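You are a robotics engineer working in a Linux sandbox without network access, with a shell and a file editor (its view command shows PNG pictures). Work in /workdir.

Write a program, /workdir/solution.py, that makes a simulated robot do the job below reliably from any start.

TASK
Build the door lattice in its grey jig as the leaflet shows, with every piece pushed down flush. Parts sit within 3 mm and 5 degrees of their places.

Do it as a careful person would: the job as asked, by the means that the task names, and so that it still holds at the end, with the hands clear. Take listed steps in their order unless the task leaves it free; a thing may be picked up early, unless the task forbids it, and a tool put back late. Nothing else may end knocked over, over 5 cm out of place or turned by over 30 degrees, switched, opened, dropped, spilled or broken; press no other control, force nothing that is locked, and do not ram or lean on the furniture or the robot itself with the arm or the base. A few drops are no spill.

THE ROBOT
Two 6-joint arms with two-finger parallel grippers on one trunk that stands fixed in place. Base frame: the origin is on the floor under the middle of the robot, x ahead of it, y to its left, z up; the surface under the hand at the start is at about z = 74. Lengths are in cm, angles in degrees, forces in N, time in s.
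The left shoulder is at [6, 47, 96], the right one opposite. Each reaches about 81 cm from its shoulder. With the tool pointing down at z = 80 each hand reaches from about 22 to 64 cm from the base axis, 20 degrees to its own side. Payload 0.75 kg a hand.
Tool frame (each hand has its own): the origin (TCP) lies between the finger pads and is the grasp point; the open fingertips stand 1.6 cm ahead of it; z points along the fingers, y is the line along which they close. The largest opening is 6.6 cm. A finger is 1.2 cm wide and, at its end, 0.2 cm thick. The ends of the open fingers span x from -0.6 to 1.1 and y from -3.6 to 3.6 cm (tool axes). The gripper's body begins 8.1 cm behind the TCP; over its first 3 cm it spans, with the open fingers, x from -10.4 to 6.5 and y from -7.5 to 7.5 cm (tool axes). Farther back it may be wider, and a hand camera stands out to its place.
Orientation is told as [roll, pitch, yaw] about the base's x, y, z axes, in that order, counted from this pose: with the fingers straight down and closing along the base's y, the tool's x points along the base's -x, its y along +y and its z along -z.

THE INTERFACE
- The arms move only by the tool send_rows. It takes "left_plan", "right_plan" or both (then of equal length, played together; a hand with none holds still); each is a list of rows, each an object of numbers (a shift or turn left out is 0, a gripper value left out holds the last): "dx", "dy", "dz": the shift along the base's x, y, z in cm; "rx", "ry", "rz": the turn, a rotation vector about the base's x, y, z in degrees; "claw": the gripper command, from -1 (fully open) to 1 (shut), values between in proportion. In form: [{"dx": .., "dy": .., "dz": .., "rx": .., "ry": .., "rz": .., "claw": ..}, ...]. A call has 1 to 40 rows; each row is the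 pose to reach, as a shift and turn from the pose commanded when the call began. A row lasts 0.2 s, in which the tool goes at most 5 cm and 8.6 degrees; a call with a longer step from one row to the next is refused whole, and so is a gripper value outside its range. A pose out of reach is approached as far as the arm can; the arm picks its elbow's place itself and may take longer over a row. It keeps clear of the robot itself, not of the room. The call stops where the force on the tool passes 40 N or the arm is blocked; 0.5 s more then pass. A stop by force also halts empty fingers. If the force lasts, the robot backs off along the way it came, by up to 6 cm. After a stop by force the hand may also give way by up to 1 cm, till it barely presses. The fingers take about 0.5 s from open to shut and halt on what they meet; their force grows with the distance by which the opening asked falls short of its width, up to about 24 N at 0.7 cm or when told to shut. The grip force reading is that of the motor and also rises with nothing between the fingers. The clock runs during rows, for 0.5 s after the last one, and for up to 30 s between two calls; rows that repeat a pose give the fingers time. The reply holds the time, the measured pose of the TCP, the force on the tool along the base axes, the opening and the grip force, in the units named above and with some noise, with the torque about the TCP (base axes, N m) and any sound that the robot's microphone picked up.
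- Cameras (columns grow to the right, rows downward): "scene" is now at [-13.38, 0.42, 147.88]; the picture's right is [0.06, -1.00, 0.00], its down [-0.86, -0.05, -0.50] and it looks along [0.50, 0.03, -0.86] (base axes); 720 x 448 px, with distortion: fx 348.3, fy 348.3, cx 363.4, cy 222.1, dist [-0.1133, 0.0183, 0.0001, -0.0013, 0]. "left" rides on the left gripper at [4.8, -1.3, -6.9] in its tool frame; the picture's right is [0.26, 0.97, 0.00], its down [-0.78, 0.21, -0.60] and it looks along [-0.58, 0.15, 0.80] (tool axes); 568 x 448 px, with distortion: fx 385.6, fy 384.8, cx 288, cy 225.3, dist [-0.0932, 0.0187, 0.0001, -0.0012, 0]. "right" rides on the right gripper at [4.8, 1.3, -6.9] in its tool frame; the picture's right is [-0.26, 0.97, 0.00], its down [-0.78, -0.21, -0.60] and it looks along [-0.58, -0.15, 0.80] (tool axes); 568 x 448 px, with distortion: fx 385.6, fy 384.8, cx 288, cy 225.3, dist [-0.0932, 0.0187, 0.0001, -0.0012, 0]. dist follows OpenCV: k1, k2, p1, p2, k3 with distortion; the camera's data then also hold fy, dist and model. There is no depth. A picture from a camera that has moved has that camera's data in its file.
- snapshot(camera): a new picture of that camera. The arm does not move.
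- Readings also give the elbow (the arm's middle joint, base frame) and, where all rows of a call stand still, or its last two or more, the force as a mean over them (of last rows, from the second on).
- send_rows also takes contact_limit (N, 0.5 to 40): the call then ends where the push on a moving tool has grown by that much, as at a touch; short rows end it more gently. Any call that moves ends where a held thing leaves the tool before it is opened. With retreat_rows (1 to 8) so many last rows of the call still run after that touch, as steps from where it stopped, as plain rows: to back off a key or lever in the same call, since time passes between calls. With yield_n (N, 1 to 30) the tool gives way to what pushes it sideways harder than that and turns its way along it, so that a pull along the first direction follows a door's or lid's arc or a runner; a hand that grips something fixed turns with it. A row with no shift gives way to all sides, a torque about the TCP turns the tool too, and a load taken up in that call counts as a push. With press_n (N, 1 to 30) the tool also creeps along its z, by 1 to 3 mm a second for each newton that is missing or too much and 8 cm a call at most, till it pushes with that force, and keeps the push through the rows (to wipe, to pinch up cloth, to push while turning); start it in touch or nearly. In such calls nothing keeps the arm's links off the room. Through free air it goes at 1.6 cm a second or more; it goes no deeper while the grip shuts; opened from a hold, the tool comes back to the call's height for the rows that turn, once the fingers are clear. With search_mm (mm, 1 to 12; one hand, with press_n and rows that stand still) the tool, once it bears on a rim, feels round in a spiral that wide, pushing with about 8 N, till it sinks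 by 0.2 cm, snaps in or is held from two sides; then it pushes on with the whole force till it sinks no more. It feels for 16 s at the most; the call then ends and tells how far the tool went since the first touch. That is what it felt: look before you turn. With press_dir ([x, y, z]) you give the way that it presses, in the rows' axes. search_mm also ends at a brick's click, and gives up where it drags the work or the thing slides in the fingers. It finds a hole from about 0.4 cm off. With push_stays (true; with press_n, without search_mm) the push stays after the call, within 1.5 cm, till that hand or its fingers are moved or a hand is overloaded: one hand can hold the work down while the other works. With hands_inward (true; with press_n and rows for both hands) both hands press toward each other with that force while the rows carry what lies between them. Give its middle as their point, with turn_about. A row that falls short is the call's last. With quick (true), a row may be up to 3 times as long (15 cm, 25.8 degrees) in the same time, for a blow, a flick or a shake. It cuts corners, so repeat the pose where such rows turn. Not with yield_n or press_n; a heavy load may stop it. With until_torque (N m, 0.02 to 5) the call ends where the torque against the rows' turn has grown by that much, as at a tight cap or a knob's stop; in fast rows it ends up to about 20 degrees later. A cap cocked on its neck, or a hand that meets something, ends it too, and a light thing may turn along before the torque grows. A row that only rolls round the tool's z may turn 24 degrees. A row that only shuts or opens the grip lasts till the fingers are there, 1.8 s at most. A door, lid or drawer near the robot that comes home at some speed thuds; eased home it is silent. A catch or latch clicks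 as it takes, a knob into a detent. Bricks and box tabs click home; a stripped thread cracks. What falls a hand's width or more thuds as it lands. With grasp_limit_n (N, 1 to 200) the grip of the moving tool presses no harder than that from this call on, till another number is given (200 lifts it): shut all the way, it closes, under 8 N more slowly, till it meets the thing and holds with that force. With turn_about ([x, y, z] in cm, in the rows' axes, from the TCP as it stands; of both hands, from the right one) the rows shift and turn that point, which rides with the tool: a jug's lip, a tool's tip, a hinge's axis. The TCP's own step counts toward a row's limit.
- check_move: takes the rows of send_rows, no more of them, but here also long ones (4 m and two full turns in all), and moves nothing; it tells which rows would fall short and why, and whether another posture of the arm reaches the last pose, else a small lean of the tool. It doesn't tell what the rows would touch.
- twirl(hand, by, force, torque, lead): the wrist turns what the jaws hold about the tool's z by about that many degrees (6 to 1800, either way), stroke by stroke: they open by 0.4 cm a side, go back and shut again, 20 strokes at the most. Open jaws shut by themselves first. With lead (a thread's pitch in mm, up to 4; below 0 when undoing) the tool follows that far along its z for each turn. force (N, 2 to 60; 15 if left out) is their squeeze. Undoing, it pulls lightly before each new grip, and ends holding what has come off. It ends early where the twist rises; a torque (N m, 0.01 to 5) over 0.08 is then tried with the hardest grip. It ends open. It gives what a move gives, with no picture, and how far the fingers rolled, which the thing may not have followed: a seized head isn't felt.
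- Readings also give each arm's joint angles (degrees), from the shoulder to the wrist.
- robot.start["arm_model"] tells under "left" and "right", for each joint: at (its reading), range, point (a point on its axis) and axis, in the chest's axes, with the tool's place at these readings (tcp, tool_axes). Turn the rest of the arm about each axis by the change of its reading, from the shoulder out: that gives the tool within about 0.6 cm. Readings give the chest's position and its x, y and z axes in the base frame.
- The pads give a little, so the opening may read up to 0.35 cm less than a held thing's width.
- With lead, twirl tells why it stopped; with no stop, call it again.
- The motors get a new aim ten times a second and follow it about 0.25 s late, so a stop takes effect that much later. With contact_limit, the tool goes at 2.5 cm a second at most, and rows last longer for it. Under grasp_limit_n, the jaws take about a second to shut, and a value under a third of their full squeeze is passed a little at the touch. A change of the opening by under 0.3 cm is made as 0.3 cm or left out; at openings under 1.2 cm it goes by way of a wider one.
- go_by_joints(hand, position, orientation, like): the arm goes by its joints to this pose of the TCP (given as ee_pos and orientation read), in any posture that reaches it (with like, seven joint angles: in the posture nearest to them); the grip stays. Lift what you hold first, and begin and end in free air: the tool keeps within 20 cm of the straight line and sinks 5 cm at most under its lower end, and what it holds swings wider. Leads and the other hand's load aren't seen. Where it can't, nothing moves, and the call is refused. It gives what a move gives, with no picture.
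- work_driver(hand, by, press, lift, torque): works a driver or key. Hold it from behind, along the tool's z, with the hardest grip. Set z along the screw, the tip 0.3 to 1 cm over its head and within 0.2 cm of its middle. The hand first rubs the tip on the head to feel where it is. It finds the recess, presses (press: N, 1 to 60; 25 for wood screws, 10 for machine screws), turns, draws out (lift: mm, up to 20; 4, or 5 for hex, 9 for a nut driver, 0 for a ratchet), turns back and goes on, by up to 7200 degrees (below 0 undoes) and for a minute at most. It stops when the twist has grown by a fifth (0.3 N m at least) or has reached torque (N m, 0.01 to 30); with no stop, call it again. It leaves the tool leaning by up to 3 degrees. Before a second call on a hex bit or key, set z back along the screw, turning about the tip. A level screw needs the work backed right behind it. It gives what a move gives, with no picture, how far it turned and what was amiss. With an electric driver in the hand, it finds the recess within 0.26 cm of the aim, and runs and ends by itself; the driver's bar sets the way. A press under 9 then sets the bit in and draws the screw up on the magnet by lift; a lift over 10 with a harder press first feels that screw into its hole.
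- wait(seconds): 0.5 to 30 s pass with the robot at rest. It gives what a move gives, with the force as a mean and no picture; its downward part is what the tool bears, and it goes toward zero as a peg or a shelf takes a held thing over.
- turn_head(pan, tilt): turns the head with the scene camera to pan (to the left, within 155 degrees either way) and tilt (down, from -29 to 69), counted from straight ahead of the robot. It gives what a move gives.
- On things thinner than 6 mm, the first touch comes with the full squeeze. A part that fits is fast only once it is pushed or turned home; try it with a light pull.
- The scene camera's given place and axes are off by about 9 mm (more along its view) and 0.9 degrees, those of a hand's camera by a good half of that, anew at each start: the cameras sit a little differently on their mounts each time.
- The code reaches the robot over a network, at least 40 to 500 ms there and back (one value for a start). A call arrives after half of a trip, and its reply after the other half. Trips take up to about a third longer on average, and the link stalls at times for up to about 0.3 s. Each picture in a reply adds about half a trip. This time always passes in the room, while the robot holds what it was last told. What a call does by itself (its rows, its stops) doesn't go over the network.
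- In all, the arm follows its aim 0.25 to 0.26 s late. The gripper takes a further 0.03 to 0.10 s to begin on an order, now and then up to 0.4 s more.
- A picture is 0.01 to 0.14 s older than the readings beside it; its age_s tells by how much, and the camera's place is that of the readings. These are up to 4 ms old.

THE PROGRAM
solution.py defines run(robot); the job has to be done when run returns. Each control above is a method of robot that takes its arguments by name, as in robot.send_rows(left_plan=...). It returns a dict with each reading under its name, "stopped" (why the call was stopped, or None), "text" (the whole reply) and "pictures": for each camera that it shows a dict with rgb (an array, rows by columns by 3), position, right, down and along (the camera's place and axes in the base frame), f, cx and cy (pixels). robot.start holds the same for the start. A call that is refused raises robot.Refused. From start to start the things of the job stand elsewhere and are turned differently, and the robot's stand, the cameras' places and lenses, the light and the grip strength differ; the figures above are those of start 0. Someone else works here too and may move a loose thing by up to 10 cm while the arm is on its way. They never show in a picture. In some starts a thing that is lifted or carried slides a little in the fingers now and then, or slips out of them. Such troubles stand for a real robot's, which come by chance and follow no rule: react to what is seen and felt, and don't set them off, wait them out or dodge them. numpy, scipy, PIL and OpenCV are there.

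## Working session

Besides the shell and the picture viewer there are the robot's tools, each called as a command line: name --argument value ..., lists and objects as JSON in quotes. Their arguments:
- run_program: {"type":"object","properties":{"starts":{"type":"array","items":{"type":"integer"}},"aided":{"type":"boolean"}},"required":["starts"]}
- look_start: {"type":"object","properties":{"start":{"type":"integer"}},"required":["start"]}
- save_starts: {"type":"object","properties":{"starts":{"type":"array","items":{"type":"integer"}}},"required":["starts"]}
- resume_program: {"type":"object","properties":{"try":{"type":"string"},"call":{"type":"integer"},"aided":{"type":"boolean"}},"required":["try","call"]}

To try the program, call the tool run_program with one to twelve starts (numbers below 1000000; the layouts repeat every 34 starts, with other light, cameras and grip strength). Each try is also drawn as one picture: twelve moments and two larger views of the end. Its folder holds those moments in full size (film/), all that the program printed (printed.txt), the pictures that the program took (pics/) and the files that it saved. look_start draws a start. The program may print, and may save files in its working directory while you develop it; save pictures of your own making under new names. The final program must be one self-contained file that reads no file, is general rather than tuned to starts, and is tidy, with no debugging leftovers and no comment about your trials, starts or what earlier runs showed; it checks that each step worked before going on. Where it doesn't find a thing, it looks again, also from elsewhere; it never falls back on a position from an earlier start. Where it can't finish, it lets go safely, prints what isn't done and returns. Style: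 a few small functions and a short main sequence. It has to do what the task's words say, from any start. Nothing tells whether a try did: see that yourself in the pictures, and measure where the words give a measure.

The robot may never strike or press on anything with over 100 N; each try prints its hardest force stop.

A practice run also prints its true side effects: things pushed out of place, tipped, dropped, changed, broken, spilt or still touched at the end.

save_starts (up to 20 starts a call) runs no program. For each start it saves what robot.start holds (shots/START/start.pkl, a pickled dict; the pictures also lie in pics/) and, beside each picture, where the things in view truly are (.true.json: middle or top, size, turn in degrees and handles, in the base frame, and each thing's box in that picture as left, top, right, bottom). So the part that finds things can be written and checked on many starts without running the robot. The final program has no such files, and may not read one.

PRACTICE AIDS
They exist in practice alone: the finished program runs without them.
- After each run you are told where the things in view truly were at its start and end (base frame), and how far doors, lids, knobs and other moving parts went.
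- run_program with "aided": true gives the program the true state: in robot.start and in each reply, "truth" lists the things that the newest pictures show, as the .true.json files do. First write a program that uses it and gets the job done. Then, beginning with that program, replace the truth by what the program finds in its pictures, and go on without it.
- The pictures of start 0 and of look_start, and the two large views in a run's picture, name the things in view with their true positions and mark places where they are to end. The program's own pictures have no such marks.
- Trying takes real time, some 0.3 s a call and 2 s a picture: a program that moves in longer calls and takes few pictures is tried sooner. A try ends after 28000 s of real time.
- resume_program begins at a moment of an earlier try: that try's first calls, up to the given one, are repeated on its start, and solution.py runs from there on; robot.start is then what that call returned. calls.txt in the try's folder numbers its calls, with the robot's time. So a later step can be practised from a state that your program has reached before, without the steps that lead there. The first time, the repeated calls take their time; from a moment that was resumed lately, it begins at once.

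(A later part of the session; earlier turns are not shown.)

```bash
cd /workdir; cat src/10_geom.py; cat src/50_holds.py
```

```text
"""Builds the door lattice in its jig.

The program fits the edges of the kit's known shapes to its pictures. From the jig, each arm first learns where
its hand truly is. Then each piece, in the leaflet's order, is looked at, carried, felt into its joints and pushed
down, till the pictures show it flush. A piece that has been moved or has fallen is sought and taken up again.

Lengths are in cm and angles in degrees. Poses are 4 x 4 matrices in the jig's frame: its origin
is the middle of the jig at the height of the rim, x points away from the robot and y to its left.
"""
from contextlib import suppress
from functools import partial
from itertools import islice, product

import cv2
import numpy as np
from scipy.optimize import least_squares
from scipy.spatial.transform import Rotation

inv, norm = np.linalg.inv, np.linalg.norm


class Trouble(Exception):
    """A step did not work out."""


class Impasse(Exception):
    """A piece cannot be put in, so the job cannot go on."""


# ------------------------------------------------------------------------------------ poses

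def pose(x=0.0, y=0.0, z=0.0, rx=0.0, ry=0.0, rz=0.0):
    """A shift and a turn, the turn given as a rotation vector."""
    T = np.eye(4)
    T[:3, :3] = cv2.Rodrigues(np.radians([rx, ry, rz]).astype(float))[0]
    T[:3, 3] = x, y, z
    return T


def frame(axes, origin):
    T = np.eye(4)
    T[:3, :3] = Rotation.from_matrix(axes).as_matrix()
    T[:3, 3] = origin
    return T


def six(T):
    """The six numbers from which pose() makes T."""
    return np.r_[T[:3, 3], Rotation.from_matrix(T[:3, :3]).as_rotvec(degrees=True)]


def change(A, B):
    """The shift and the turn from A to B, along the outer axes."""
    return np.r_[B[:3, 3] - A[:3, 3], six(B @ inv(A))[3:]]


def changed(A, step):
    B = pose(0, 0, 0, *step[3:]) @ A
    B[:3, 3] = A[:3, 3] + step[:3]
    return B


def carry(T, points):
    return np.asarray(points, float) @ T[:3, :3].T + T[:3, 3]


def raised(T, height):
    return pose(z=height) @ T


def unit(v):
    return v / np.maximum(norm(v, axis=-1, keepdims=True), 1e-9)


def heading(v):
    return np.degrees(np.arctan2(v[1], v[0]))


# ------------------------------------------------------------------------------------ shapes

COLOUR = {'jig': (205, 216, 220), 'mat': (98, 122, 155), 'tray': (205, 178, 137),
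          'dark': (138, 102, 84), 'light': (255, 238, 202), 'strip': (222, 150, 100),
          'ring': (175, 75, 62), 'robot': (20, 20, 20)}
HEIGHT = 1.6
FLOOR, TABLE, GROOVE = -0.9, -2.1, -1.8
INNER, OUTER, CELL = 3.3, 10.2, 6.6
WIDTH = {'dark': 1.2, 'light': 0.6, 'strip': 0.5, 'ring': 5.0}
LENGTH = {'dark': 23.6, 'light': 23.6, 'strip': 8.37, 'ring': 5.0}
PLAY, RING_FLATS = 0.04, 5.92
TIP = np.array([0.34, 0.0, 1.57])


def ring_of(outline, z):
    return np.c_[outline, np.full(len(outline), z)]


def oblong(x0, x1, y0, y1):
    return np.array([[x0, y0], [x1, y0], [x1, y1], [x0, y1]], float)


def prism(outline, z0, z1, turn=0):
    return carry(pose(rz=turn), [ring_of(outline, z0), ring_of(outline, z1)])


def box(x0, x1, y0, y1, z0, z1, turn=0):
    return prism(oblong(x0, x1, y0, y1), z0, z1, turn)


class Shape:
    """Convex blocks of one colour, each given by the corners of its two end faces."""

    def __init__(self, kind, blocks):
        self.kind, self.colour = kind, np.array(COLOUR[kind], float)
        self.blocks = blocks
        self.planes, edges = [], []
        for low, high in blocks:
            low_next, high_next = np.roll(low, -1, 0), np.roll(high, -1, 0)
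            ends = [np.cross(face[1] - face[0], face[2] - face[1]) for face in (low, high)]
            normals = unit(np.r_[np.cross(high_next - low, high - low_next), ends])
            points = np.r_[(low + high_next) / 2, low[:1], high[:1]]
            normals *= np.sign(((points - np.r_[low, high].mean(0)) * normals).sum(1))[:, None]
            self.planes.append((normals, (normals * points).sum(1)))
            edges += [*zip(low, low_next), *zip(high, high_next), *zip(low, high)]
        self.edges = np.array(edges)

    def moved(self, T):
        return Shape(self.kind, [carry(T, block) for block in self.blocks])


def lap_cuts():
    """Where the laps of a bar, and the pockets of the jig, begin and end."""
    half = [OUTER + 0.6 + PLAY, OUTER - 0.6 - PLAY, INNER + 0.3 + PLAY, INNER - 0.3 - PLAY]
    return [-c for c in half] + half[::-1]


def jig_shape():
    cuts = lap_cuts()
    blocks = [box(-13.2, 13.2, -13.2, 13.2, TABLE, FLOOR)]
    for turn in (0, 90, 180, 270):
        blocks += [box(11.86, 13.2, -13.2, 13.2, TABLE, 0, turn),
                   box(cuts[7], 13.2, cuts[7], 13.2, TABLE, 0, turn)]
        blocks += [box(10.88, 12, cuts[i], cuts[i + 1], FLOOR, 0, turn) for i in (1, 3, 5)]
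    return Shape('jig', blocks)


def lap_level(laps_up):
    return (-HEIGHT / 2, 0) if laps_up else (0, HEIGHT / 2)


def bar_shape(kind, laps_up):
    w, end = WIDTH[kind] / 2, LENGTH[kind] / 2
    cuts = [-end, *lap_cuts(), end]
    return Shape(kind, [box(-end, end, -w, w, *lap_level(laps_up))] +
                 [box(cuts[i], cuts[i + 1], -w, w, *lap_level(not laps_up)) for i in range(0, 10, 2)])


def strip_shape(laps_up):
    w, end = WIDTH['strip'] / 2, LENGTH['strip'] / 2
    half = [[w + PLAY, -w], [end - w, -w], [end, 0], [end - w, w], [w + PLAY, w]]
    return Shape('strip', [box(-w - PLAY, w + PLAY, -w, w, *lap_level(laps_up))] +
                 [prism(half, -HEIGHT / 2, HEIGHT / 2, turn) for turn in (0, 180)])


def ring_shape(out=WIDTH['ring'] / 2, wall=0.6):
    cut, hole = RING_FLATS / 2 ** 0.5 - out, out - wall
    mitre = (cut + out) / 2
    side = [[hole, -hole], [mitre, -mitre], [out, -cut], [out, cut], [mitre, mitre], [hole, hole]]
    return Shape('ring', [prism(side, -HEIGHT / 2, HEIGHT / 2, turn) for turn in (0, 90, 180, 270)])


def finger_blocks(margin=0.0):
    """The finger on the tool's +y side, as it stands when shut: its point, its middle and its root."""
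    grow = margin * np.array([-1, 1, -1, 1])
    tip, neck, waist, root = (ring_of(oblong(*np.array(sides) + grow), z) for *sides, z in (
        (-0.14, 0.84, -0.01, 0.165, 1.53 + margin), (-1.3, 1.43, 0.32, 1.65, -1.5),
        (-2.0, 2.3, 0.42, 2.4, -2.6), (-3.0, 2.85, 0.55, 2.8, -4.0)))
    tip[1:3] += 0.029 * (tip - neck)[1:3]
    return [(tip, neck), (neck, waist), (waist, root), box(-3.0, 2.85, 0.55, 2.8, -8, -4.0)]


TRAYS = [(-13.2, 12.2, 16.03, 43.43), (-12.77, 9.37, -29.5, -16.47)]
BENCH = [(jig_shape(), np.eye(4)),
         (Shape('tray', [box(*tray, TABLE, -1.4) for tray in TRAYS]), np.eye(4)),
         (Shape('mat', [box(-200, 200, -200, 200, TABLE - 1, TABLE)]), np.eye(4))]
FINGER_POINT, FINGER_SHADE = Shape('robot', finger_blocks()[:1]), Shape('robot', finger_blocks(0.06))
FINGER_ROOT = Shape('robot', FINGER_SHADE.blocks[1:])
PALM = Shape('robot', [box(-2.7, 2.7, -7.7, 7.7, -11.3, -8), box(-3, 3, -3, 3, -23, -11),
                       box(-10.6, -3, -2.5, 2.5, -16.5, -10.3), box(2.7, 6.7, -2.5, 2.5, -9.3, -5.9)])


class Piece:
    """A piece of the lattice, where it is and where it belongs. Its x runs along it, its origin is its middle."""

    def __init__(self, name, kind, laps_up, at, lost=False):
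        self.name, self.kind, self.laps_up = name, kind, laps_up
        self.at, self.lost, self.place = at, lost, None
        self.strayed, self.fumbled, self.tried = False, False, []
        self.width, self.length = WIDTH[kind], LENGTH[kind]
        self.is_bar, self.is_ring = kind in ('dark', 'light'), kind == 'ring'
        self.is_lower_bar, self.is_upper_bar = self.is_bar and laps_up, self.is_bar and not laps_up
        self.is_lower_strip, self.is_upper_strip = kind == 'strip' and laps_up, kind == 'strip' and not laps_up
        self.shape = (ring_shape() if self.is_ring else
                      bar_shape(kind, laps_up) if self.is_bar else strip_shape(laps_up))
        self.turns = [pose(rz=turn) for turn in range(0, 360, 90 if self.is_ring else 180)]
        self.ends = np.array([carry(turn, (self.length / 2, 0, 0)) for turn in self.turns])
        side = (np.linspace((2.2, -1.6, 0), (2.2, 1.6, 0), 4) if self.is_ring else
                np.linspace((0.06, 0, 0), (0.47, 0, 0), 7) * self.length)
        self.core = np.concatenate([carry(turn, side) for turn in self.turns])

    def alike(self, at):
        """The poses in which it looks the same as in this one."""
        return [at @ turn for turn in self.turns]

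    def aligned(self):
        """Where it is, told with its x as near as can be to that of its place."""
        return max(self.alike(self.at), key=lambda at: at[:3, 0] @ self.place[:3, 0])

    def roll(self):
        """The turn about its length that brings the side which is now up to where its top is; to lean is to lie."""
        return max((0,) if self.is_ring else (0, 90, -90, 180),
                   key=lambda roll: (self.at @ pose(rx=roll))[2, 2] + 0.4 * (roll % 180 > 0))

    def untwisted(self):
        """Its pose without the roll that closing fingers take out."""
        return self.at if self.is_ring else self.at @ pose(rx=-heading((self.at @ pose(rx=self.roll()))[2, 2:0:-1]))

    def section(self, roll):
        """Its width and height when it lies with such a roll."""
        return (HEIGHT, self.width) if roll % 180 else (self.width, HEIGHT)

    def thickness(self, at=None):
        """Its height as it now lies, or in another pose."""
        return np.abs((self.at if at is None else at)[2, 1:3]) @ (0 if self.is_ring else self.width, HEIGHT)

    def misfit(self):
        """How far its ends stray sideways from their places, and how high each stands above its place."""
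        misses = carry(self.aligned(), self.ends) - carry(self.place, self.ends)
        return norm(misses[:, :2], axis=1).max() if self.at[2, 2] > 0.85 else np.inf, misses[:, 2]

    def spread(self, along, aside, up):
        """Doubts about its pose, from those about the place of its ends."""
        pitch, yaw = np.degrees([up, aside]) / (self.length / 2)
        return np.array([along, aside, up, pitch if self.is_ring else min(10 * up, 3), pitch, yaw])

    def is_flush(self, within=0.17):
        stray, heights = self.misfit()
        return stray < 0.3 and heights.max() < within

    def has_entered(self):
        """Whether it has found its joints, so that a push would send it home."""
        stray, heights = self.misfit()
        if self.is_upper_strip and heights.min() < 1.25:
            return stray < 0.18 + 0.06 * np.ptp(heights)
        if not self.is_bar:
            return stray < 0.17 and heights.mean() < 1.45
        if self.is_lower_bar:
            return stray < 0.25 and heights.max() < 0.5
        return stray < 0.2 and heights.mean() < 1.45 and abs(self.at[2, 1]) < 0.1

    def may_topple(self):
        """Whether it is a lower strip with one end still on top of its corner, so that nothing holds the other."""
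        return self.is_lower_strip and self.misfit()[1].max() > 1.53

    def is_over_jig(self):
        return np.abs(self.at[:2, 3]).max() < 12

    def may_bind(self):
        """Whether it reaches down into the lattice, which is light and may come up with it."""
        lowest = carry(self.at, self.ends)[:, 2].min() - self.thickness() / 2
        return self.is_over_jig() and lowest < 0.4 and not self.is_lower_bar


def kit():
    """The bars and strips, each in its groove, and the rings, which have yet to be found."""
    z = GROOVE + HEIGHT / 2
    bars = [Piece(f'bar {i + 1}', 'dark' if i % 4 in (0, 3) else 'light', i < 4, pose(-0.5, y, z))
            for i, y in enumerate((17.5, 21.03, 24.3, 27.83, 31.62, 35.15, 38.42, 41.96))]
    strips = [Piece(f'strip {i + 1}', 'strip', i < 4, pose(-7.7 if i < 4 else 4.3, -17.6 - 3.595 * (i % 4), z))
              for i in range(8)]
    pieces = bars + strips + [Piece(f'ring {i + 1}', 'ring', True, pose(0, -35, z), lost=True) for i in range(4)]
    for piece, place in zip(pieces, leaflet()):
        piece.place = place
    return pieces


def leaflet():
    """The places in the leaflet's order: lower bars, upper bars, lower strips, upper strips, rings."""
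    z, lines = FLOOR + HEIGHT / 2, (OUTER, INNER, -INNER, -OUTER)
    corners = [(x, y) for x in (CELL, -CELL) for y in (CELL, -CELL)]
    return ([pose(x, 0, z, rz=90) for x in lines] + [pose(0, y, z) for y in lines] +
            [pose(x, y, z, rz=heading((x, y)) + turn) for turn in (0, 90) for x, y in corners] +
            [pose(x, y, z, rz=45) for x, y in ((CELL, 0), (0, CELL), (0, -CELL), (-CELL, 0))])


# ------------------------------------------------------------------------------------ ways to hold

CARRY_LEVEL, DECK_EDGE = 3.0, 22.8
HAND_CORNERS = [(6.5, 0, -5.7), (0, 7.7, -8), (0, -7.7, -8), (-10.4, 0, -10.3)]
FINGER_RIMS = [np.r_[ring, (ring[::2] + ring[1::2]) / 2] for ring in finger_blocks()[0]]
FINGER_POINTS = np.linspace(*FINGER_RIMS, 6).reshape(-1, 3)


class Hold:
    """A way to hold a piece: the tool's pose in the piece's frame, and the width between the pads."""

    def __init__(self, roll, tip, yaw, lean, span, gap, cost):
        self.roll, self.side, self.lean = roll, pose(rx=roll), lean
        self.tool = self.side @ raised(hand_pose(tip, yaw, lean), 0.48 * np.sin(np.radians(lean)))
        self.span, self.gap, self.is_tight, self.cost = span, gap, gap < 0.6, cost + (lean / 25) ** 2
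        self.in_lap, self.by_end = (tip[0] > 0 and yaw % 180 == turn for turn in (90, 0))
        self.key = roll, *np.round(tip[:2], 1).tolist(), yaw, lean


def holds(piece, roll):
    """Holds from the side that the roll turns up; those from the top lie on the piece's +x half.

    They go across the piece; or, with a finger in an upturned lap, along it, so that the hand may lean across."""
    strip, (width, height) = piece.kind == 'strip', piece.section(roll)
    level = max(height / 2 - 1.05, 0.05 - height / 2)
    spots = [1.0, 1.4, 2.0, 2.7] if strip else [0, 1.5, 5.2, 6.7, 8.0]
    for lean in (0, 10, 20, 25, 30, 34, 38, 41, 44, 47, 50):
        ahead = 0.45 * np.cos(np.radians(lean)) * min(lean / 20, 1)
        for way in (1, -1):
            if piece.is_ring:
                for back in (0, 0.7, 1.3):
                    yield Hold(roll, (0, -way * back, level), 90 * way, lean, width, 1.4, back)
                yield Hold(roll, (0, 0, level), 45 * way, lean, RING_FLATS, 0.68, 8)
                continue
            for x in [sign * x for x in spots[1:] for sign in (1, -1)] if roll else spots:
                yield Hold(roll, (x, 0, level), 90 - 90 * way, lean, width, 1.2, abs(x) / (3 if strip else 6))
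            if piece.laps_up and not roll:
                start, end = (width / 2 + PLAY if strip else lap_cuts()[-1]), piece.length / 2
                tip = (start + end) / 2, way * ahead, 0.1
                yield Hold(0, tip, 90 * way, lean, end - start, 0.5 if strip else 0.7, 10)


def askew(piece, along=0.0, aside=0.0, up=0.0, swing=0.0, tilt=0.0):
    """A pose close to a place. Its far end may swing aside and tilt up by some more cm."""
    end = pose(piece.length / 2)
    pitch, yaw = np.degrees([tilt / piece.length, -swing / piece.length])
    return pose(along, aside, up) @ end @ pose(ry=pitch, rz=yaw) @ inv(end)


def room(arm, tool):
    """How far inside its range the arm is at a pose; below zero if its hand is too near the bench or the robot."""
    corners = carry(tool, HAND_CORNERS)
    for (x, y, z), (ahead, _, _) in zip(corners, carry(arm.jig, corners)):
        ground = 0.7 if max(abs(x), abs(y)) < 15.5 else -0.2 if abs(x + 1) < 14.5 and y > -32 else TABLE + 0.5
        if z < ground + 0.25 or z < 8 and ahead < DECK_EDGE - 0.6 * max(z, 0):
            return -1
    return arm.slack(arm.joints(tool))


def effort(arm, tool):
    """How awkward a pose is for an arm."""
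    least = room(arm, tool)
    if least <= 0:
        return np.inf
    stretched = least < 6 and room(arm, pose(*-0.5 * arm.inward(tool)) @ tool) < 0
    return 4 / (least + 1) + 2 * stretched + abs(arm.joints(tool)[5]) / 150


def inside(things, points, margin=0.0):
    """Which of the points lie in any of the things."""
    found = np.zeros(len(points), bool)
    for shape, at in things:
        local = carry(inv(at), points)
        for normals, offsets in shape.planes:
            found |= (local @ normals.T < offsets + margin).all(1)
    return found


def clashes(things, tool, opening, margin=0.0):
    """Whether the fingers would be in something."""
    points = np.concatenate([carry(at, FINGER_POINTS - (0, 0, 0.15)) for _, at in fingers(tool, opening)])
    return inside(things, points, margin).any()


class Leg:
    """One trip of a piece in one hand; turn tells which of its like ends or sides is held."""

    def __init__(self, cost=np.inf, arm=None, hold=None, turn=None, goal=None):
        self.cost, self.arm, self.hold, self.turn, self.goal = cost, arm, hold, turn, goal


def best_leg(arms, piece, roll, source, goals, things=()):
    """The cheapest arm and hold that reach a piece both at the source and at one of the goals."""
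    best = Leg()
    for hold in sorted(holds(piece, roll), key=lambda hold: hold.cost):
        for arm in arms if hold.cost < best.cost else ():
            last, k = min((effort(arm, raised(goal, 0.8) @ hold.tool), k) for k, goal in enumerate(goals))
            for turn in piece.turns[:1 if roll else None] if hold.cost + last < best.cost else ():
                grasp = source @ turn @ hold.tool
                cost = hold.cost + last + effort(arm, grasp) + 0.3 * piece.tried.count((arm.side, hold.key))
                if cost < best.cost and not clashes(things, grasp, hold.span + hold.gap):
                    best = Leg(cost, arm, hold, turn, goals[k])
    return best


def stopovers(bench, piece, roll, yaws):
    """Poses on a free spot of the mat in front of the jig, where both arms reach."""
    others = bench.things(piece)[len(BENCH):]
    for x, y in ((-20, 0), (-20, -11), (-20, 11), (-24, 0)):
        stops = [pose(x + piece.is_bar, y, TABLE + piece.section(roll)[1] / 2, rz=yaw) @ pose(rx=-roll)
                 for yaw in yaws if yaw % 180 == 90 or not piece.is_bar]
        if not any(inside(others, carry(stop, piece.core), 2.0).any() for stop in stops):
            break
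    return stops


def onward_legs(bench, arms, piece, roll, source, things):
    """The best trip of a piece straight to its place, and those by way of the mat."""
    if roll:
        return [best_leg(arms, piece, roll, source, stopovers(bench, piece, roll, (0, 90, 180, 270)), things)]
    legs = [best_leg(arms, piece, 0, source, piece.alike(piece.place), things)]
    for stop in stopovers(bench, piece, 0, (90, 0, 45, 135)) if legs[0].cost > 7 else ():
        legs.append(best_leg(arms, piece, 0, source, piece.alike(stop), things))
        legs[-1].cost += 3 + best_leg(bench.arms, piece, 0, stop, piece.alike(piece.place)).cost
    return legs


def next_roll(roll):
    return 0 if roll % 180 else 90


def meeting_legs(bench, piece, roll):
    """For each arm, the best trip that shows the other hand the next side of a fallen piece."""
    legs = []
    for arm in bench.arms:
        yaw = 0 if (roll - next_roll(roll)) * arm.sign < 0 else 180
        meeting = pose(-19, 0, CARRY_LEVEL, rx=45 * arm.sign) @ pose(rz=yaw) @ pose(rx=-next_roll(roll))
        legs.append(best_leg([arm], piece, roll, piece.untwisted(), [meeting], bench.things(piece)))
    return legs


def cheapest(piece, legs):
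    """The best of some legs, or None if none of them will do."""
    leg = min(legs, key=lambda leg: leg.cost)
    if leg.cost == np.inf:
        return None
    piece.tried.append((leg.arm.side, leg.hold.key))
    print(piece.name, leg.arm.side, leg.hold.key, leg.goal[:3, 3], round(leg.cost, 1))  # DEBUG
    return leg
```

```bash
cd /workdir; for r in 066_start178 063_start174 066_start180 066_start179 063_start175 063_start176; do echo == $r; awk '/^bar 1 right \(0, 11/{f=1} f{print} /bar 2/{if(f)exit}' runs/$r/dbg.txt | grep -E "^bar|sight|go |settle|measure|gripped" | head -24 | cut -c1-190; done
```

```text
== 066_start178
bar 1 right (0, 11.3, 0.4, 90, 34) [10.2  0.  -0.1] 14.2
    measure bar 1 0.97 [-0.05 -0.11 -0.01 -0.06  0.01 -0.16] [-19.11   0.05  -1.31  -0.04   0.05 -90.16]
      settle [ 0.06 -0.11 -0.07]
      gripped 0.85 [ 0.07  0.01 -0.03 -0.08  0.11  0.09]
    sight bar 1 0.78 [-0.06 -0.01 -0.03 -0.01 -3.51 -0.14] [ 10.15  -0.31   2.75   2.25  -2.73 -89.85]
      settle [-0.03  0.08 -0.01]
      go up=1.4 swing=[ 0.   0.7 -0.7  0.4  0. ] tilt=[-0.9 -1.  -1.2 -1.4 -1.4] -> [ 0.78 -0.31  0.82  0.19 -3.33 -0.39] 1.47
      go along=-0.35 up=1.3 tilt=-1.3 -> [ 0.94 -0.54  0.42 -0.21 -3.61 -0.56] 1.13
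      go up=0.3 tilt=-0.3 aside=[ 0.   0.6 -0.6  0. ] swing=[ 0.  -0.6  0.6  0. ] -> [ 0.07 -0.17  0.78  0.54 -0.6  -0.4 ] 0.9
      go up=0.3 tilt=-0.3 aside=[ 0.   0.6 -0.6  0. ] swing=[ 0.  -0.6  0.6  0. ] -> [ 0.04 -0.26  0.79  0.54 -0.51 -0.26] 0.89
      go up=0.3 tilt=-0.3 aside=[ 0.   0.6 -0.6  0. ] swing=[ 0.  -0.6  0.6  0. ] -> [-0.16 -0.4   0.77  0.45 -0.6   0.01] 0.89
      go up=0.3 tilt=-0.3 aside=[ 0.   0.6 -0.6  0. ] swing=[ 0.  -0.6  0.6  0. ] -> [-0.04 -0.21  0.74  0.54 -0.68 -0.24] 0.88
    measure bar 1 0.33 [ 0.03 -0.08  0.26 -1.14 -0.12  0.14] [10.28  0.03  0.16 -0.8  -0.99 90.13]
    measure bar 1 0.34 [ 0.03 -0.11  0.23 -3.14 -0.   -0.  ] [10.31  0.03  0.13 -2.46 -2.47 89.97]
    measure bar 1 0.32 [-0.03  0.13  1.02  5.4   0.06  0.05] [ 10.33   0.03   0.12   4.29  -4.19 -89.87]
    measure bar 1 0.7 [  1.9    0.16  -0.25 -58.75   0.38   1.92] [ 10.21   0.01   0.25 -46.03  46.01 -81.22]
bar 1 left drag [10.01 13.26  0.55] [-0. -5. -0.] [-11.51 -42.97 -28.5 ] 0
      settle [-0.02 -0.04 -0.03]
    measure bar 1 0.23 [  0.33   0.     1.84 -61.34   2.14   1.73] [ 10.21  -4.32   0.94 -45.89  49.2  -78.82]
    measure bar 1 0.83 [ 1.03  1.33  1.04 81.65 -0.15  2.49] [11.09 -0.09  0.53 64.75 61.16 70.18]
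bar 1 right drag [ 10.75 -13.28   0.85] [-0.  5. -0.] [  0. -44.   0.] 0
      settle [-0.03 -0.1   0.07]
bar 1: the right arm was stopped
    measure bar 1 0.0 [ 0.03 -0.38  0.07  0.98  1.35  1.8 ] [11.47 -0.08 -0.83 -0.23  1.83 88.44]
== 063_start174
bar 1 right (0, 11.3, 0.4, 90, 34) [10.2  0.  -0.1] 14.2
    measure bar 1 1.0 [ 0.09  0.05 -0.01  0.07  0.01  0.11] [-19.05   0.09  -1.31   0.05   0.07  90.11]
      settle [0.01 0.02 0.07]
      gripped 0.84 [ 0.25 -0.09 -0.04  0.04  0.26 -0.55]
    sight bar 1 0.77 [-0.2  -0.    0.04  0.13 -3.46  0.15] [ 10.5   -0.38   2.46   2.    -2.55 -90.35]
      settle [-0.02 -0.08 -0.32]
      settle [-0.08 -0.16 -0.19]
      settle [-0.08  0.06 -0.11]
      go up=1.4 swing=[ 0.   0.7 -0.7  0.4  0. ] tilt=[-0.9 -1.  -1.2 -1.4 -1.4] -> [ 0.55 -0.61  0.96 -0.24 -3.3  -0.09] 1.61
      go along=-0.35 up=1.3 tilt=-1.3 -> [ 0.18 -0.71  0.26  0.14 -3.04 -0.16] 0.85
      go up=0.3 tilt=-0.3 aside=[ 0.   0.6 -0.6  0. ] swing=[ 0.  -0.6  0.6  0. ] -> [-0.32 -0.25  0.68  0.49 -0.73 -0.08] 0.83
      go up=0.3 tilt=-0.3 aside=[ 0.   0.6 -0.6  0. ] swing=[ 0.  -0.6  0.6  0. ] -> [-0.42 -0.43  0.7   0.39 -0.55 -0.08] 0.81
      go up=0.3 tilt=-0.3 aside=[ 0.   0.6 -0.6  0. ] swing=[ 0.  -0.6  0.6  0. ] -> [-0.38 -0.35  0.68  0.69 -0.64 -0.04] 0.81
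      go up=0.3 tilt=-0.3 aside=[ 0.   0.6 -0.6  0. ] swing=[ 0.  -0.6  0.6  0. ] -> [-0.41 -0.28  0.66  0.59 -0.64  0.07] 0.79
    measure bar 1 0.68 [ 0.04  0.13  0.53  0.09  0.76 -0.26] [10.07  0.04  0.43 -0.53  0.67 89.74]
    measure bar 1 0.77 [ 0.39  0.58  0.87  0.72 -0.03  0.72] [ 9.62  0.39  0.77  0.59  0.55 90.72]
    measure bar 1 0.81 [-0.39 -0.58  1.67 -0.84  0.04  0.73] [  9.62   0.39   0.77  -0.63   0.69 -89.27]
bar 1 right (0, 11.3, 0.4, 90, 38) [10.2  0.  -0.1] 14.1
    measure bar 1 0.78 [-0.   -0.01  0.    0.   -0.01 -0.06] [  9.61   0.39   0.77  -0.64   0.68 -89.33]
      settle [ 0.03 -0.11  0.05]
      gripped 0.84 [ 0.17 -0.07  0.03  0.16  0.35 -0.15]
    sight bar 1 0.77 [-0.16  0.   -0.01 -0.   -3.59 -0.18] [ 10.36  -0.21   2.98   2.4   -3.21 -89.79]
      settle [ 0.12 -0.07  0.03]
      go up=1.4 swing=[ 0.   0.7 -0.7  0.4  0. ] tilt=[-0.9 -1.  -1.2 -1.4 -1.4] -> [ 0.3   0.06  0.56  0.14 -3.31 -0.24] 1.21
== 066_start180
bar 1 right (0, 11.3, 0.4, 90, 34) [10.2  0.  -0.1] 14.1
    measure bar 1 0.98 [-0.   -0.03 -0.01  0.09 -0.03 -0.16] [-18.97  -0.    -1.31   0.09   0.05  89.84]
      settle [ 0.03 -0.01  0.11]
      gripped 0.84 [ 0.2  -0.12  0.07  0.15  0.46 -0.56]
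    sight bar 1 0.74 [-0.3  -0.08  0.37  0.04 -1.4  -0.17] [ 10.67  -0.31   2.45   0.62  -1.19 -89.91]
      settle [-0.07 -0.02  0.02]
      go up=1.4 swing=[ 0.   0.7 -0.7  0.4  0. ] tilt=[-0.9 -1.  -1.2 -1.4 -1.4] -> [ 0.38 -0.05  0.51 -0.01 -3.59  0.02] 1.22
      go along=-0.35 up=1.3 tilt=-1.3 -> [ 0.02  0.07  0.55 -0.02 -3.67 -0.14] 1.28
      go up=0.3 tilt=-0.3 aside=[ 0.   0.6 -0.6  0. ] swing=[ 0.  -0.6  0.6  0. ] -> [ 0.03  0.26  0.17  0.06 -0.86 -0.35] 0.33
      go up=0.3 tilt=-0.3 aside=[ 0.   0.6 -0.6  0. ] swing=[ 0.  -0.6  0.6  0. ] -> [ 0.09  0.2   0.01 -0.14 -1.02 -0.46] 0.21
    measure bar 1 0.96 [ 0.    0.03 -0.03  1.28  0.05  0.05] [10.17  0.   -0.13  0.96  1.04 90.04]
bar 2 left (0, 0, 0, 0, 10) [-19.    0.   -1.3] 9.4
== 066_start179
bar 1 right (0, 11.3, 0.4, 90, 38) [10.2  0.  -0.1] 14.5
    measure bar 1 0.98 [-0.1   0.   -0.01  0.12 -0.02 -0.08] [-19.    -0.1   -1.31   0.11   0.07  89.92]
      settle [ 0.01 -0.07  0.05]
      gripped 0.84 [ 0.09  0.06 -0.09 -0.1   0.45  0.03]
    sight bar 1 0.84 [-0.12 -0.01  0.05 -0.07 -2.46 -0.23] [ 10.14  -0.25   2.46   1.16  -2.33 -89.72]
      settle [ 0.07 -0.07 -0.13]
      go up=1.4 swing=[ 0.   0.7 -0.7  0.4  0. ] tilt=[-0.9 -1.  -1.2 -1.4 -1.4] -> [ 0.37  0.04  0.64 -0.12 -3.5   0.04] 1.33
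      go along=-0.35 up=1.3 tilt=-1.3 -> [-0.08  0.12  0.57  0.03 -3.4  -0.03] 1.24
      go up=0.3 tilt=-0.3 aside=[ 0.   0.6 -0.6  0. ] swing=[ 0.  -0.6  0.6  0. ] -> [-0.07  0.33  0.48  0.34 -0.58 -0.35] 0.6
      go up=0.3 tilt=-0.3 aside=[ 0.   0.6 -0.6  0. ] swing=[ 0.  -0.6  0.6  0. ] -> [ 0.02  0.27  0.06  0.03 -0.92 -0.57] 0.25
    measure bar 1 0.96 [  -0.02    0.02   -0.02   -0.06    1.92 -179.94] [ 10.18  -0.02  -0.12  -0.99   0.93 -89.95]
bar 2 left (0, 0, 0, 180, 10) [-19.    0.   -1.3] 10.0
== 063_start175
bar 1 right (0, 11.3, 0.4, 90, 34) [10.2  0.  -0.1] 14.1
    measure bar 1 1.0 [-0.02 -0.08 -0.01 -0.12  0.01 -0.4 ] [-19.08   0.02  -1.31  -0.09   0.1  -90.4 ]
      settle [ 0.03 -0.03 -0.  ]
      gripped 0.85 [-0.01  0.13 -0.02 -0.15  0.29 -0.1 ]
    sight bar 1 0.82 [-0.13 -0.01  0.06 -0.02 -3.08 -0.22] [ 10.07  -0.39   2.24   1.3   -2.41 -89.78]
      settle [ 0.13 -0.02  0.04]
      go up=1.4 swing=[ 0.   0.7 -0.7  0.4  0. ] tilt=[-0.9 -1.  -1.2 -1.4 -1.4] -> [ 0.32  0.09  0.59  0.08 -3.32 -0.31] 1.24
      go along=-0.35 up=1.3 tilt=-1.3 -> [ 0.01  0.03  0.65  0.18 -3.38 -0.16] 1.32
      go up=0.3 tilt=-0.3 aside=[ 0.   0.6 -0.6  0. ] swing=[ 0.  -0.6  0.6  0. ] -> [-0.08  0.22  0.15  0.27 -0.84 -0.42] 0.32
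      go up=0.3 tilt=-0.3 aside=[ 0.   0.6 -0.6  0. ] swing=[ 0.  -0.6  0.6  0. ] -> [-0.05  0.08 -0.01  0.19 -0.85 -0.43] 0.16
    measure bar 1 0.97 [ 0.02  0.03 -0.02  1.03 -0.01  0.12] [10.17  0.02 -0.12  0.82  0.81 90.11]
bar 2 left (0, 0, 0, 180, 10) [-19.    0.   -1.3] 9.5
== 063_start176
bar 1 right (0, 11.3, 0.4, 90, 38) [10.2  0.  -0.1] 14.6
    measure bar 1 1.0 [-0.21 -0.03 -0.01  0.07  0.01 -0.05] [-18.97  -0.21  -1.31   0.04   0.06  89.95]
      settle [ 0.15 -0.06  0.03]
      gripped 0.86 [ 0.04  0.1  -0.01 -0.26  0.23  0.2 ]
    sight bar 1 0.82 [-0.09 -0.02  0.08 -0.39 -3.18  0.11] [ 10.1   -0.29   2.58   2.32  -2.25 -89.84]
      settle [ 0.01  0.11 -0.03]
      go up=1.4 swing=[ 0.   0.7 -0.7  0.4  0. ] tilt=[-0.9 -1.  -1.2 -1.4 -1.4] -> [ 0.51  0.02  1.17  0.08 -3.27 -0.26] 1.81
      go along=-0.35 up=1.3 tilt=-1.3 -> [ 0.24 -0.38  0.27  0.03 -3.3  -0.4 ] 0.92
      go up=0.3 tilt=-0.3 aside=[ 0.   0.6 -0.6  0. ] swing=[ 0.  -0.6  0.6  0. ] -> [ 0.08 -0.04  0.43  0.49 -0.61 -0.31] 0.55
      go up=0.3 tilt=-0.3 aside=[ 0.   0.6 -0.6  0. ] swing=[ 0.  -0.6  0.6  0. ] -> [ 0.06 -0.14  0.2   0.21 -0.87 -0.24] 0.38
      go up=0.3 tilt=-0.3 aside=[ 0.   0.6 -0.6  0. ] swing=[ 0.  -0.6  0.6  0. ] -> [-0.06 -0.18  0.08  0.02 -0.64 -0.04] 0.21
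    measure bar 1 0.98 [ 0.04  0.03 -0.03  1.13 -0.01  0.05] [10.17  0.04 -0.13  0.89  0.88 90.05]
bar 2 left (0, 0, 0, 0, 10) [-19.    0.   -1.3] 11.0
```

```bash
cd /workdir; cat dev/mk.py; echo -----; cat dev/e12.py; echo ----; cat dev/e22.py; echo ----; cat dev/mock.py | head -60; ls runs/066_start178 | head -30; cat src/60_bench.py
```

```text
# mk.py experiment [run point]
import sys,glob,pickle,base64,zlib,py_compile
state=None
for run,point in zip(sys.argv[2::2],sys.argv[3::2]):
    L=pickle.load(open('/workdir/runs/'+run+'/log.pkl','rb')); raw=L[5][point]; n=pickle.loads(raw)['n']
    r=[m for m in L[1] if m['n']<=n][-1]['r']
    state=(state or [])+[(r['left_ee_pos']+r['right_ee_pos'],base64.b64encode(zlib.compress(raw)).decode())]; print('resume',run,'call',n)
s=''.join(open(f).read() for f in sorted(glob.glob('/workdir/src/[1-8]*.py')))+open('/workdir/dev/hook.py').read()+f'STATE = {state!r}\n'+open(sys.argv[1]).read()
open('/workdir/solution.py','w').write(s); py_compile.compile('/workdir/solution.py',doraise=True)
-----
def main(robot):
    job(robot)
    say(DBG[-1], 'calls', Spy.n, 'stops', sum('STOP' in l or 'SAYS' in l for l in DBG), [l for l in DBG if l.startswith(('RISEN', 'Stopped')) or ': ' in l[:10]])
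----
def main(robot):
    b = restore(robot)
    for p in b.pieces[8:16]:
        install(b, p); checkpoint(p.name + ' done', b)
    b.clear(); say('ok', Spy.n, [l for l in DBG if l.startswith(('RISEN', 'Stopped')) or ': ' in l[:10]])
----
# a crude stand-in for the robot, to shake out errors in the code: mock.py [drop call] [drop mode]
import sys,pickle,time,os
os.chdir('/workdir/tmp'); QUIET=('      ','    look')
exec(compile(open('/workdir/solution.py').read(),'solution.py','exec'))
def print(*a):
    s=' '.join(map(str,a))
    if not s.startswith(QUIET): say(s[:170])
L=pickle.load(open('/workdir/runs/013_start0/log.pkl','rb')); ST=L[3]; SCENE=[l for l in L[0] if l['cam']=='scene'][0]['pic']; del L
JIG=pose(56.3,-3,76.1); rng=np.random.default_rng(1)
EVENTS=eval(sys.argv[1]) if len(sys.argv)>1 else {}
class Robot:
    class Refused(Exception): pass
    def __init__(s):
        s.start=ST; s.a={k:Arm(s,k) for k in ('left','right')}; s.P=kit(); s.held={}; s.lifts=0; s.timer=None
        for a in s.a.values(): a.jig=JIG; a.cmd=a.read_tool(a.q); a.want=6.6
        for p,(x,y,r) in zip(s.P[16:],((19.5,-30,10),(3.8,-34.8,30),(-6.2,-36.9,50),(-20,-29,70))): p.at=pose(x,y,-1.3,rz=r)
        if STATE:
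            for p,d in zip(s.P,pickle.loads(zlib.decompress(base64.b64decode(STATE)))['pieces']):
                if not d.get('lost'): p.at=d['at']
        for p in s.P[:EVENTS.get('skip',0)]: p.at=p.place
    def reply(s,stopped=None):
        r=dict(stopped=stopped,text='')
        for k,a in s.a.items():
            T=a.read_tool(a.q); r[k+'_ee_pos']=T[:3,3].tolist(); r[k+'_orientation']=Rotation.from_matrix((T@DOWN)[:3,:3]).as_euler('xyz',degrees=True).tolist()
            r[k+'_grip_width']=a.opening; r[k+'_joint angles']=[0]*7
        return r
    def follow(s,a):
        aim=joint_angles(pose(*-a.shoulder)@a.cmd); d,f=droop_and_friction(a.q); before=a.tip(); a.q=np.clip(a.q,aim+d-f,aim+d+f)
        if a.side in s.held: p,H=s.held[a.side]; p.at=a.tool()@H
        elif a.want<0.1 or abs(a.want-4.2)<.01:
            for p in s.P:
                t=carry(inv(p.at)@a.tool(),TIP+[.48*(a.tool()[2,2]>-.99),0,0])
                if t[2]<0.8 and before[2]>p.at[2,3]+0.3 and abs(t[0])<p.length/2 and abs(t[1])<p.width/2+.3 and p.has_entered(): p.at=p.place
    def land(s,p):
        st,h=p.misfit()
        if st<0.35: p.at=raised(p.place,0 if p.is_bar and p.laps_up else 1.1); return
        x,y=p.at[:2,3]; ground=0.7 if max(abs(x),abs(y))<13 else -1.4 if any(a<x<b and c<y<d for a,b,c,d in TRAYS) else TABLE
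        yaw=heading(p.at[:2,0]); roll=90*np.round(heading((p.at[2,2],p.at[2,1]))/90)
        p.at=pose(x,y,ground+(p.width if roll%180 else HEIGHT)/2,rz=yaw)@pose(rx=roll)
    def claw(s,a,want):
        a.want=want
        if a.side in s.held:
            if want>a.opening+0.2:
                p=s.held.pop(a.side)[0]; a.opening=want
                if not any(q is p for q,_ in s.held.values()): s.land(p)
            return
        for p in s.P if want<0.1 and a.opening>0.3 else ():
            pts=np.c_[np.linspace(-a.opening/2,a.opening/2,133)]*[0,1,0]+[.34,0,1.2]; loc=carry(inv(p.at)@a.tool(),pts)
            ins=np.any([(loc@n.T-o<=0).all(1) for n,o in p.shape.planes],0)
            if ins.any():
                y=pts[ins,1]; H=pose(y=-(y.max()+y.min())/2)@inv(a.tool())@p.at; a.opening=np.ptp(y)-0.05; s.held[a.side]=p,H; s.lifts+=1
                s.timer=EVENTS.get(s.lifts) and [12,EVENTS[s.lifts]]; return
        a.opening=want
    def send_rows(s,left_plan=None,right_plan=None,**kw):
        for k,plan in (('left',left_plan),('right',right_plan)):
            a=s.a[k]; c0=a.cmd; last=c0; assert plan is None or 0<len(plan)<=40
            for row in plan or ():
                a.cmd=changed(c0,np.array([row.get(n,0) for n in ROW_KEYS])); d=change(last,a.cmd); last=a.cmd
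                assert norm(d[:3])<=5 and norm(d[3:])<=8.6,d
                s.follow(a)
calls.txt
dbg.txt
film
film.png
log.pkl
pics
printed.txt
solution.py


# ------------------------------------------------------------------------------------ the bench

SURE = 0.77
LOOKOUTS = [(14, -33), (-18, -28), (0, -35), (0, 0), (-20, 0), (0, -18), (0, 26), (-20, 24), (-5, -48), (-5, 42)]


class Bench:
    """The two arms and what they know of the pieces."""

    def __init__(self, robot):
        self.robot, self.pieces = robot, kit()
        self.arms = [Arm(robot, 'left'), Arm(robot, 'right')]

    def things(self, but=None):
        return BENCH + [(piece.shape, piece.at) for piece in self.pieces if piece is not but and not piece.lost]

    def pins(self, piece):
        """Whether the piece is a bar that stands in line among later pieces, which would come up with it."""
        later = self.pieces[4 if piece.laps_up else 8:]
        return piece.is_bar and piece.misfit()[0] < 0.3 and any(other.is_over_jig() for other in later)

    def other(self, arm):
        return self.arms[arm is self.arms[0]]

    def park(self, arm):
        """Takes a hand out of the way."""
        rest = hand_pose((-20, 36 * arm.sign, 18), -20 * arm.sign)
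        arm.recover()
        if norm(change(arm.tool(), rest)[:3]) > 3:
            arm.move(arm.above(8), rest, pace=3)

    def clear(self):
        """Lets go of whatever the hands may hold, and takes them away."""
        for arm in sorted(self.arms, key=lambda arm: arm.tip()[2]):
            for _ in range(3):
                with suppress(Trouble):
                    arm.grip(min(arm.opening + 0.6, FULL_OPENING))
                    self.park(arm)
                    break

    def survey(self):
        """Finds the jig, and lets each arm learn its way about it."""
        for arm in self.arms:
            arm.jump(hand_pose((36, 38 * arm.sign, 96), -20 * arm.sign))
        for pan, tilt in ((0, 48), (-6, 42), (6, 54), (0, 36)):
            self.robot.turn_head(pan=pan, tilt=tilt)
            jig = find_jig(View(self.robot.snapshot(camera='scene')['pictures']['scene']), self.things())
            if jig is not None:
                break
        else:
            raise Trouble('the jig does not show')
        for arm in self.arms:
            arm.jig = jig
        for arm in self.arms:
            calibrate(arm, self.things())
            find_end_stop(arm)
            self.park(arm)

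    def watch(self, arm, point, distance=30, across=None):
        """Turns a free hand's camera on a point; if a direction is given, so that it does not look along it."""
        arm.recover()
        way = (point - arm.mount(arm.model)[:3, 3]) * [1, 1, 0]
        if across is not None:
            angle = (heading(way) - heading(across) + 90) % 180 - 90
            way = carry(pose(rz=np.copysign(max(35 - abs(angle), 0), angle)), way)
        back, height = norm(way) - np.clip(norm(way) - 0.83 * distance, 24, 56), 8 + 0.28 * distance
        tool = hand_pose((0, 0, 0), 0, np.clip(heading((height, back)) - 36, -20, 30))
        tool = pose(rz=heading(way) - heading((tool @ arm.camera)[:3, 2])) @ tool
        tool = pose(*point - back * unit(way) + (0, 0, height) - (tool @ arm.camera)[:3, 3]) @ tool
        if norm(change(arm.tool(), tool)[:3]) > 1.5 or arm.opening < 6:
            if arm.tip()[2] < 3:
                arm.move(arm.above(4), pace=1)
            arm.move(arm.above(5), tool, pace=3, opening=FULL_OPENING)

    def look(self, arm, piece):
        """A picture from a hand, with its camera placed by the other things that are known."""
        arm.rest()
        view = arm.snapshot()
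        shades = view.shades + self.other(arm).body()
        view.shades = shades + [(piece.shape, piece.at)]
        first = view.at  # DEBUG
        fit_camera(view, self.things(piece), (0.04,) * 3 + (0.1,) * 3, (3, 2))
        print('    look', arm.side, six(inv(first) @ view.at))  # DEBUG
        view.shades = shades
        return view

    def views(self, piece, point, distance=30):
        """Pictures of a point from both hands."""
        for arm in sorted(self.arms, key=lambda arm: norm(arm.tip() - point)):
            self.watch(arm, point, distance)
        return [self.look(arm, piece) for arm in self.arms]

    def could_lie(self, piece, at):
        """Whether the piece, in this pose, would rest on something and not be buried in jig, mat or other piece."""
        things, core = self.things(piece), carry(at, piece.core)
        buried = (inside(BENCH[::2], core - (0, 0, piece.thickness(at) / 2 - 0.3), -0.1).any() or
                  inside(things[len(BENCH):], core, 0.1).mean() > 0.5)
        return inside(things, core - (0, 0, 0.4), 0.75).any() and not buried

    def measure(self, piece, views, guesses, spread, least=SURE):
        """Looks for the piece near some guessed poses; gives the share of its edges that show, or 0 if too few do."""
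        at, share = locate(views, self.things(piece), piece.shape, guesses, spread, partial(self.could_lie, piece))
        print('    measure', piece.name, round(share, 2), six(inv(guesses[0]) @ at), six(at))  # DEBUG
        keep(piece.name, views, self.things(piece) + [(piece.shape, at)])  # DEBUG
        if share <= least:
            return 0
        piece.at, piece.lost = at, False
        return share

    def confirm(self, piece, arm):
        """Makes sure, from close by, that the piece still lies where it did."""
        self.park(self.other(arm))
        self.watch(arm, piece.at[:3, 3], 24 if piece.is_bar else 18)
        guesses = [piece.at @ pose(rx=roll) for roll in ((0, 180) if piece.strayed and not piece.is_ring else (0,))]
        least = 0.45 if piece.strayed else 0.7
        piece.lost = not self.measure(piece, [self.look(arm, piece)], guesses, piece.spread(0.3, 0.2, 0.02), least)
        piece.strayed = False
        return not piece.lost

    def inspect(self, piece):
        """Sees how the piece sits in its place."""
        views = self.views(piece, piece.place[:3, 3])
        guesses = [raised(piece.place, height) for height in (0, 0.45, 0.9, 1.35)] + [piece.at]
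        piece.lost = not (self.measure(piece, views, guesses, piece.spread(0.2, 0.1, 0.35)) or
                          self.measure(piece, views, guesses, piece.spread(0.6, 0.5, 0.5)))
        if not piece.lost and piece.is_flush():
            piece.at = raised(piece.place, max(piece.misfit()[1].mean(), 0))

    def seek(self, piece, x, y):
        """Seeks the piece's colour around a point; gives the views, and the poses in which it may lie there."""
        for _ in range(2):
            views = self.views(piece, np.array([x, y, -0.5]))
            maps = [evidence(view, self.things(piece), piece.kind) for view in views]
            at, score = search_colour(views, maps, piece.core, pose(x, y, -0.5), np.array([8, 8, 1, 3, 4, 60]))
            print('    seek', piece.name, round(x, 1), round(y, 1), round(score, 2), six(at))  # DEBUG
            if score < 0.4:
                return views, []
            if norm(at[:2, 3] - (x, y)) < 5:
                break
            x, y = at[:2, 3]
        spots = [at] if self.could_lie(piece, at) else [at] + [view.slid(at, TABLE + 0.4) for view in views]
        rolls = (0,) if piece.is_ring else range(0, 360, 90 if piece.is_bar else 45)
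        return views, [spot @ pose(along, rx=roll)
                       for spot, roll, along in product(spots, rolls, (-1.5, 0, 1.5) if piece.is_bar else (0,))]

    def find(self, piece):
        """Looks for a piece where it was last known to be, then around there, then all over the mat."""
        last, spread = piece.at[:2, 3], piece.spread(0.6, 0.5, 0.5)
        below = pose(*last, -0.9, rz=heading(piece.at[:2, 0]))
        best = self.measure(piece, self.views(piece, below[:3, 3]), [below, piece.at], spread, 0.65)
        for x, y in [last, *LOOKOUTS] if best < SURE else ():
            views, guesses = self.seek(piece, x, y)
            if guesses:
                best = self.measure(piece, views, guesses, spread + (0, 0, 0, 6, 0, 0), best or 0.55) or best
            if best:
                break
        piece.lost, piece.strayed = not best, True
        if piece.lost:
            raise Trouble(f'{piece.name} is nowhere to be seen')
```

```bash
cd /workdir; cat dev/hook.py | head -90; cat src/40_survey.py | sed -n 60,91p
```

```text
import pickle, time, base64, zlib
LOG, MOV, KEEP, SEEN, POINTS = [], [], {}, [], {}
say, DBG = print, []
def print(*a): DBG.append(' '.join(map(str, a)))
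class Spy:
    n = 0
    def __init__(s, robot): s.robot, s.start, s.Refused = robot, robot.start, robot.Refused
    def __getattr__(s, name):
        def call(**kw):
            r = getattr(s.robot, name)(**kw); Spy.n += 1
            if name == 'snapshot': pic = r['pictures'][kw['camera']]; LOG.append(dict(cam=kw['camera'], pic={k: v for k, v in pic.items() if k != 'rgb'}, n=Spy.n, key=pic['rgb'][::40, ::40].tobytes()))
            else: MOV.append(dict(name=name, n=Spy.n, r={k: v for k, v in r.items() if k.endswith(('pos', 'force', 'width', 'clock'))}))
            if r.get('stopped'): print('   STOP', Spy.n, r['stopped'])
            t = r.get('text', '')
            for line in t.split('\n'):
                if line.strip() and not line.strip().startswith(('left_', 'right_', 'left joints', 'right joints', 'stopped in', 'stops so far', 'clock', 'chest', 'head')) and name != 'snapshot': print('   SAYS', Spy.n, line[:200])
            return r
        return call
np.set_printoptions(precision=2, suppress=True, linewidth=220)
def flat(things): return [(vars(s), at) for s, at in things]
def keep(name, views, things):
    print('      #', len(SEEN), 'call', Spy.n)
    SEEN.append(dict(name=name, n=Spy.n, things=flat(things), views=[dict(i=[k for k, l in enumerate(LOG) if l['key'] == v.rgb[::40, ::40].tobytes()][-1], at=v.at, shades=flat(v.shades)) for v in views]))
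def checkpoint(name, bench, grip=None):
    while name in POINTS: name += '+'
    POINTS[name] = pickle.dumps(dict(n=Spy.n, grip=grip and dict(piece=bench.pieces.index(grip.piece), arm=bench.arms.index(grip.arm), hold=vars(grip.hold), goal=grip.goal, held=grip.held), arms=[{k: v for k, v in vars(a).items() if k != 'robot'} for a in bench.arms],
                                     pieces=[dict(at=p.at, lost=p.lost) for p in bench.pieces]))
    print('POINT', name, Spy.n)
def restore(robot):
    if STATE is None: return None
    S = pickle.loads(zlib.decompress(base64.b64decode(min(STATE, key=lambda s: norm(np.r_[robot.start['left_ee_pos'], robot.start['right_ee_pos']] - s[0]))[1]))); Spy.n = S['n']
    b = Bench.__new__(Bench); b.robot = robot; b.arms = []; b.pieces = []
    for d in S['arms']:
        a = Arm.__new__(Arm); a.strain = np.zeros(6); a.stopped = False; a.highest = np.array(HIGHEST_AIM); a.posture = list(robot.start[d['side'] + '_joint angles']); vars(a).update(d); a.robot = robot; b.arms.append(a)
    b.pieces = kit()
    for p, d in zip(b.pieces, S['pieces']): p.at = d['at']; p.lost = d.get('lost', False)
    if S.get('grip'):
        d = S['grip']; h = Hold.__new__(Hold); vars(h).update(d['hold'])
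        b.grip = Grip(b, b.pieces[d['piece']], Leg(0, b.arms[d['arm']], h, np.eye(4), d['goal'])); b.grip.held = d['held']
    return b
job = run
def run(robot):
    try: main(Spy(robot))
    except Exception:
        import traceback; print('CRASH', traceback.format_exc()); say(DBG[-1][-900:])
    finally: open('dbg.txt', 'w').write('\n'.join(DBG)); pickle.dump((LOG, MOV, KEEP, robot.start, SEEN, POINTS), open('log.pkl', 'wb'))
        if best[0] > 0.82:
            break
    share, view.at = best
    print('  cal', arm.side, round(share, 2), six(inv(believed) @ view.at), offset)  # DEBUG
    return share > 0.65


def calibrate(arm, things):
    """Looks at the jig from a round of poses, and learns from that where the hand truly is."""
    for (x, y, z), yaw, lean, cross in 2 * SURVEY:
        arm.move(hand_pose((x, y * arm.sign, z), yaw * arm.sign, lean, cross * arm.sign))
        if arm.camera is arm.given_camera:
            find_fingers(arm)
        view = arm.snapshot()
        if place_camera(arm, view, things):
            arm.learn(view)
        if len(arm.sightings) == len(SURVEY):
            break
    if len(arm.sightings) < 5:
        raise Trouble(f'the {arm.side} camera does not show the jig')


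def find_end_stop(arm):
    """Finds, in free air over the jig, how far the shoulder goes down; its end stop is not quite where it reads."""
    q = np.array([-45 * arm.sign, 65, 24, 0, 32, 0], float)
    arm.move(arm.tool(q))
    for q[1] in np.linspace(65.7, arm.highest[1], 8):
        arm.send([q])
        if arm.q[1] < q[1] - 0.8:
            arm.highest[1] = arm.q[1] - 0.3
            break
    print('  end stop', arm.side, q[1], arm.q[1], arm.highest[1])  # DEBUG
```

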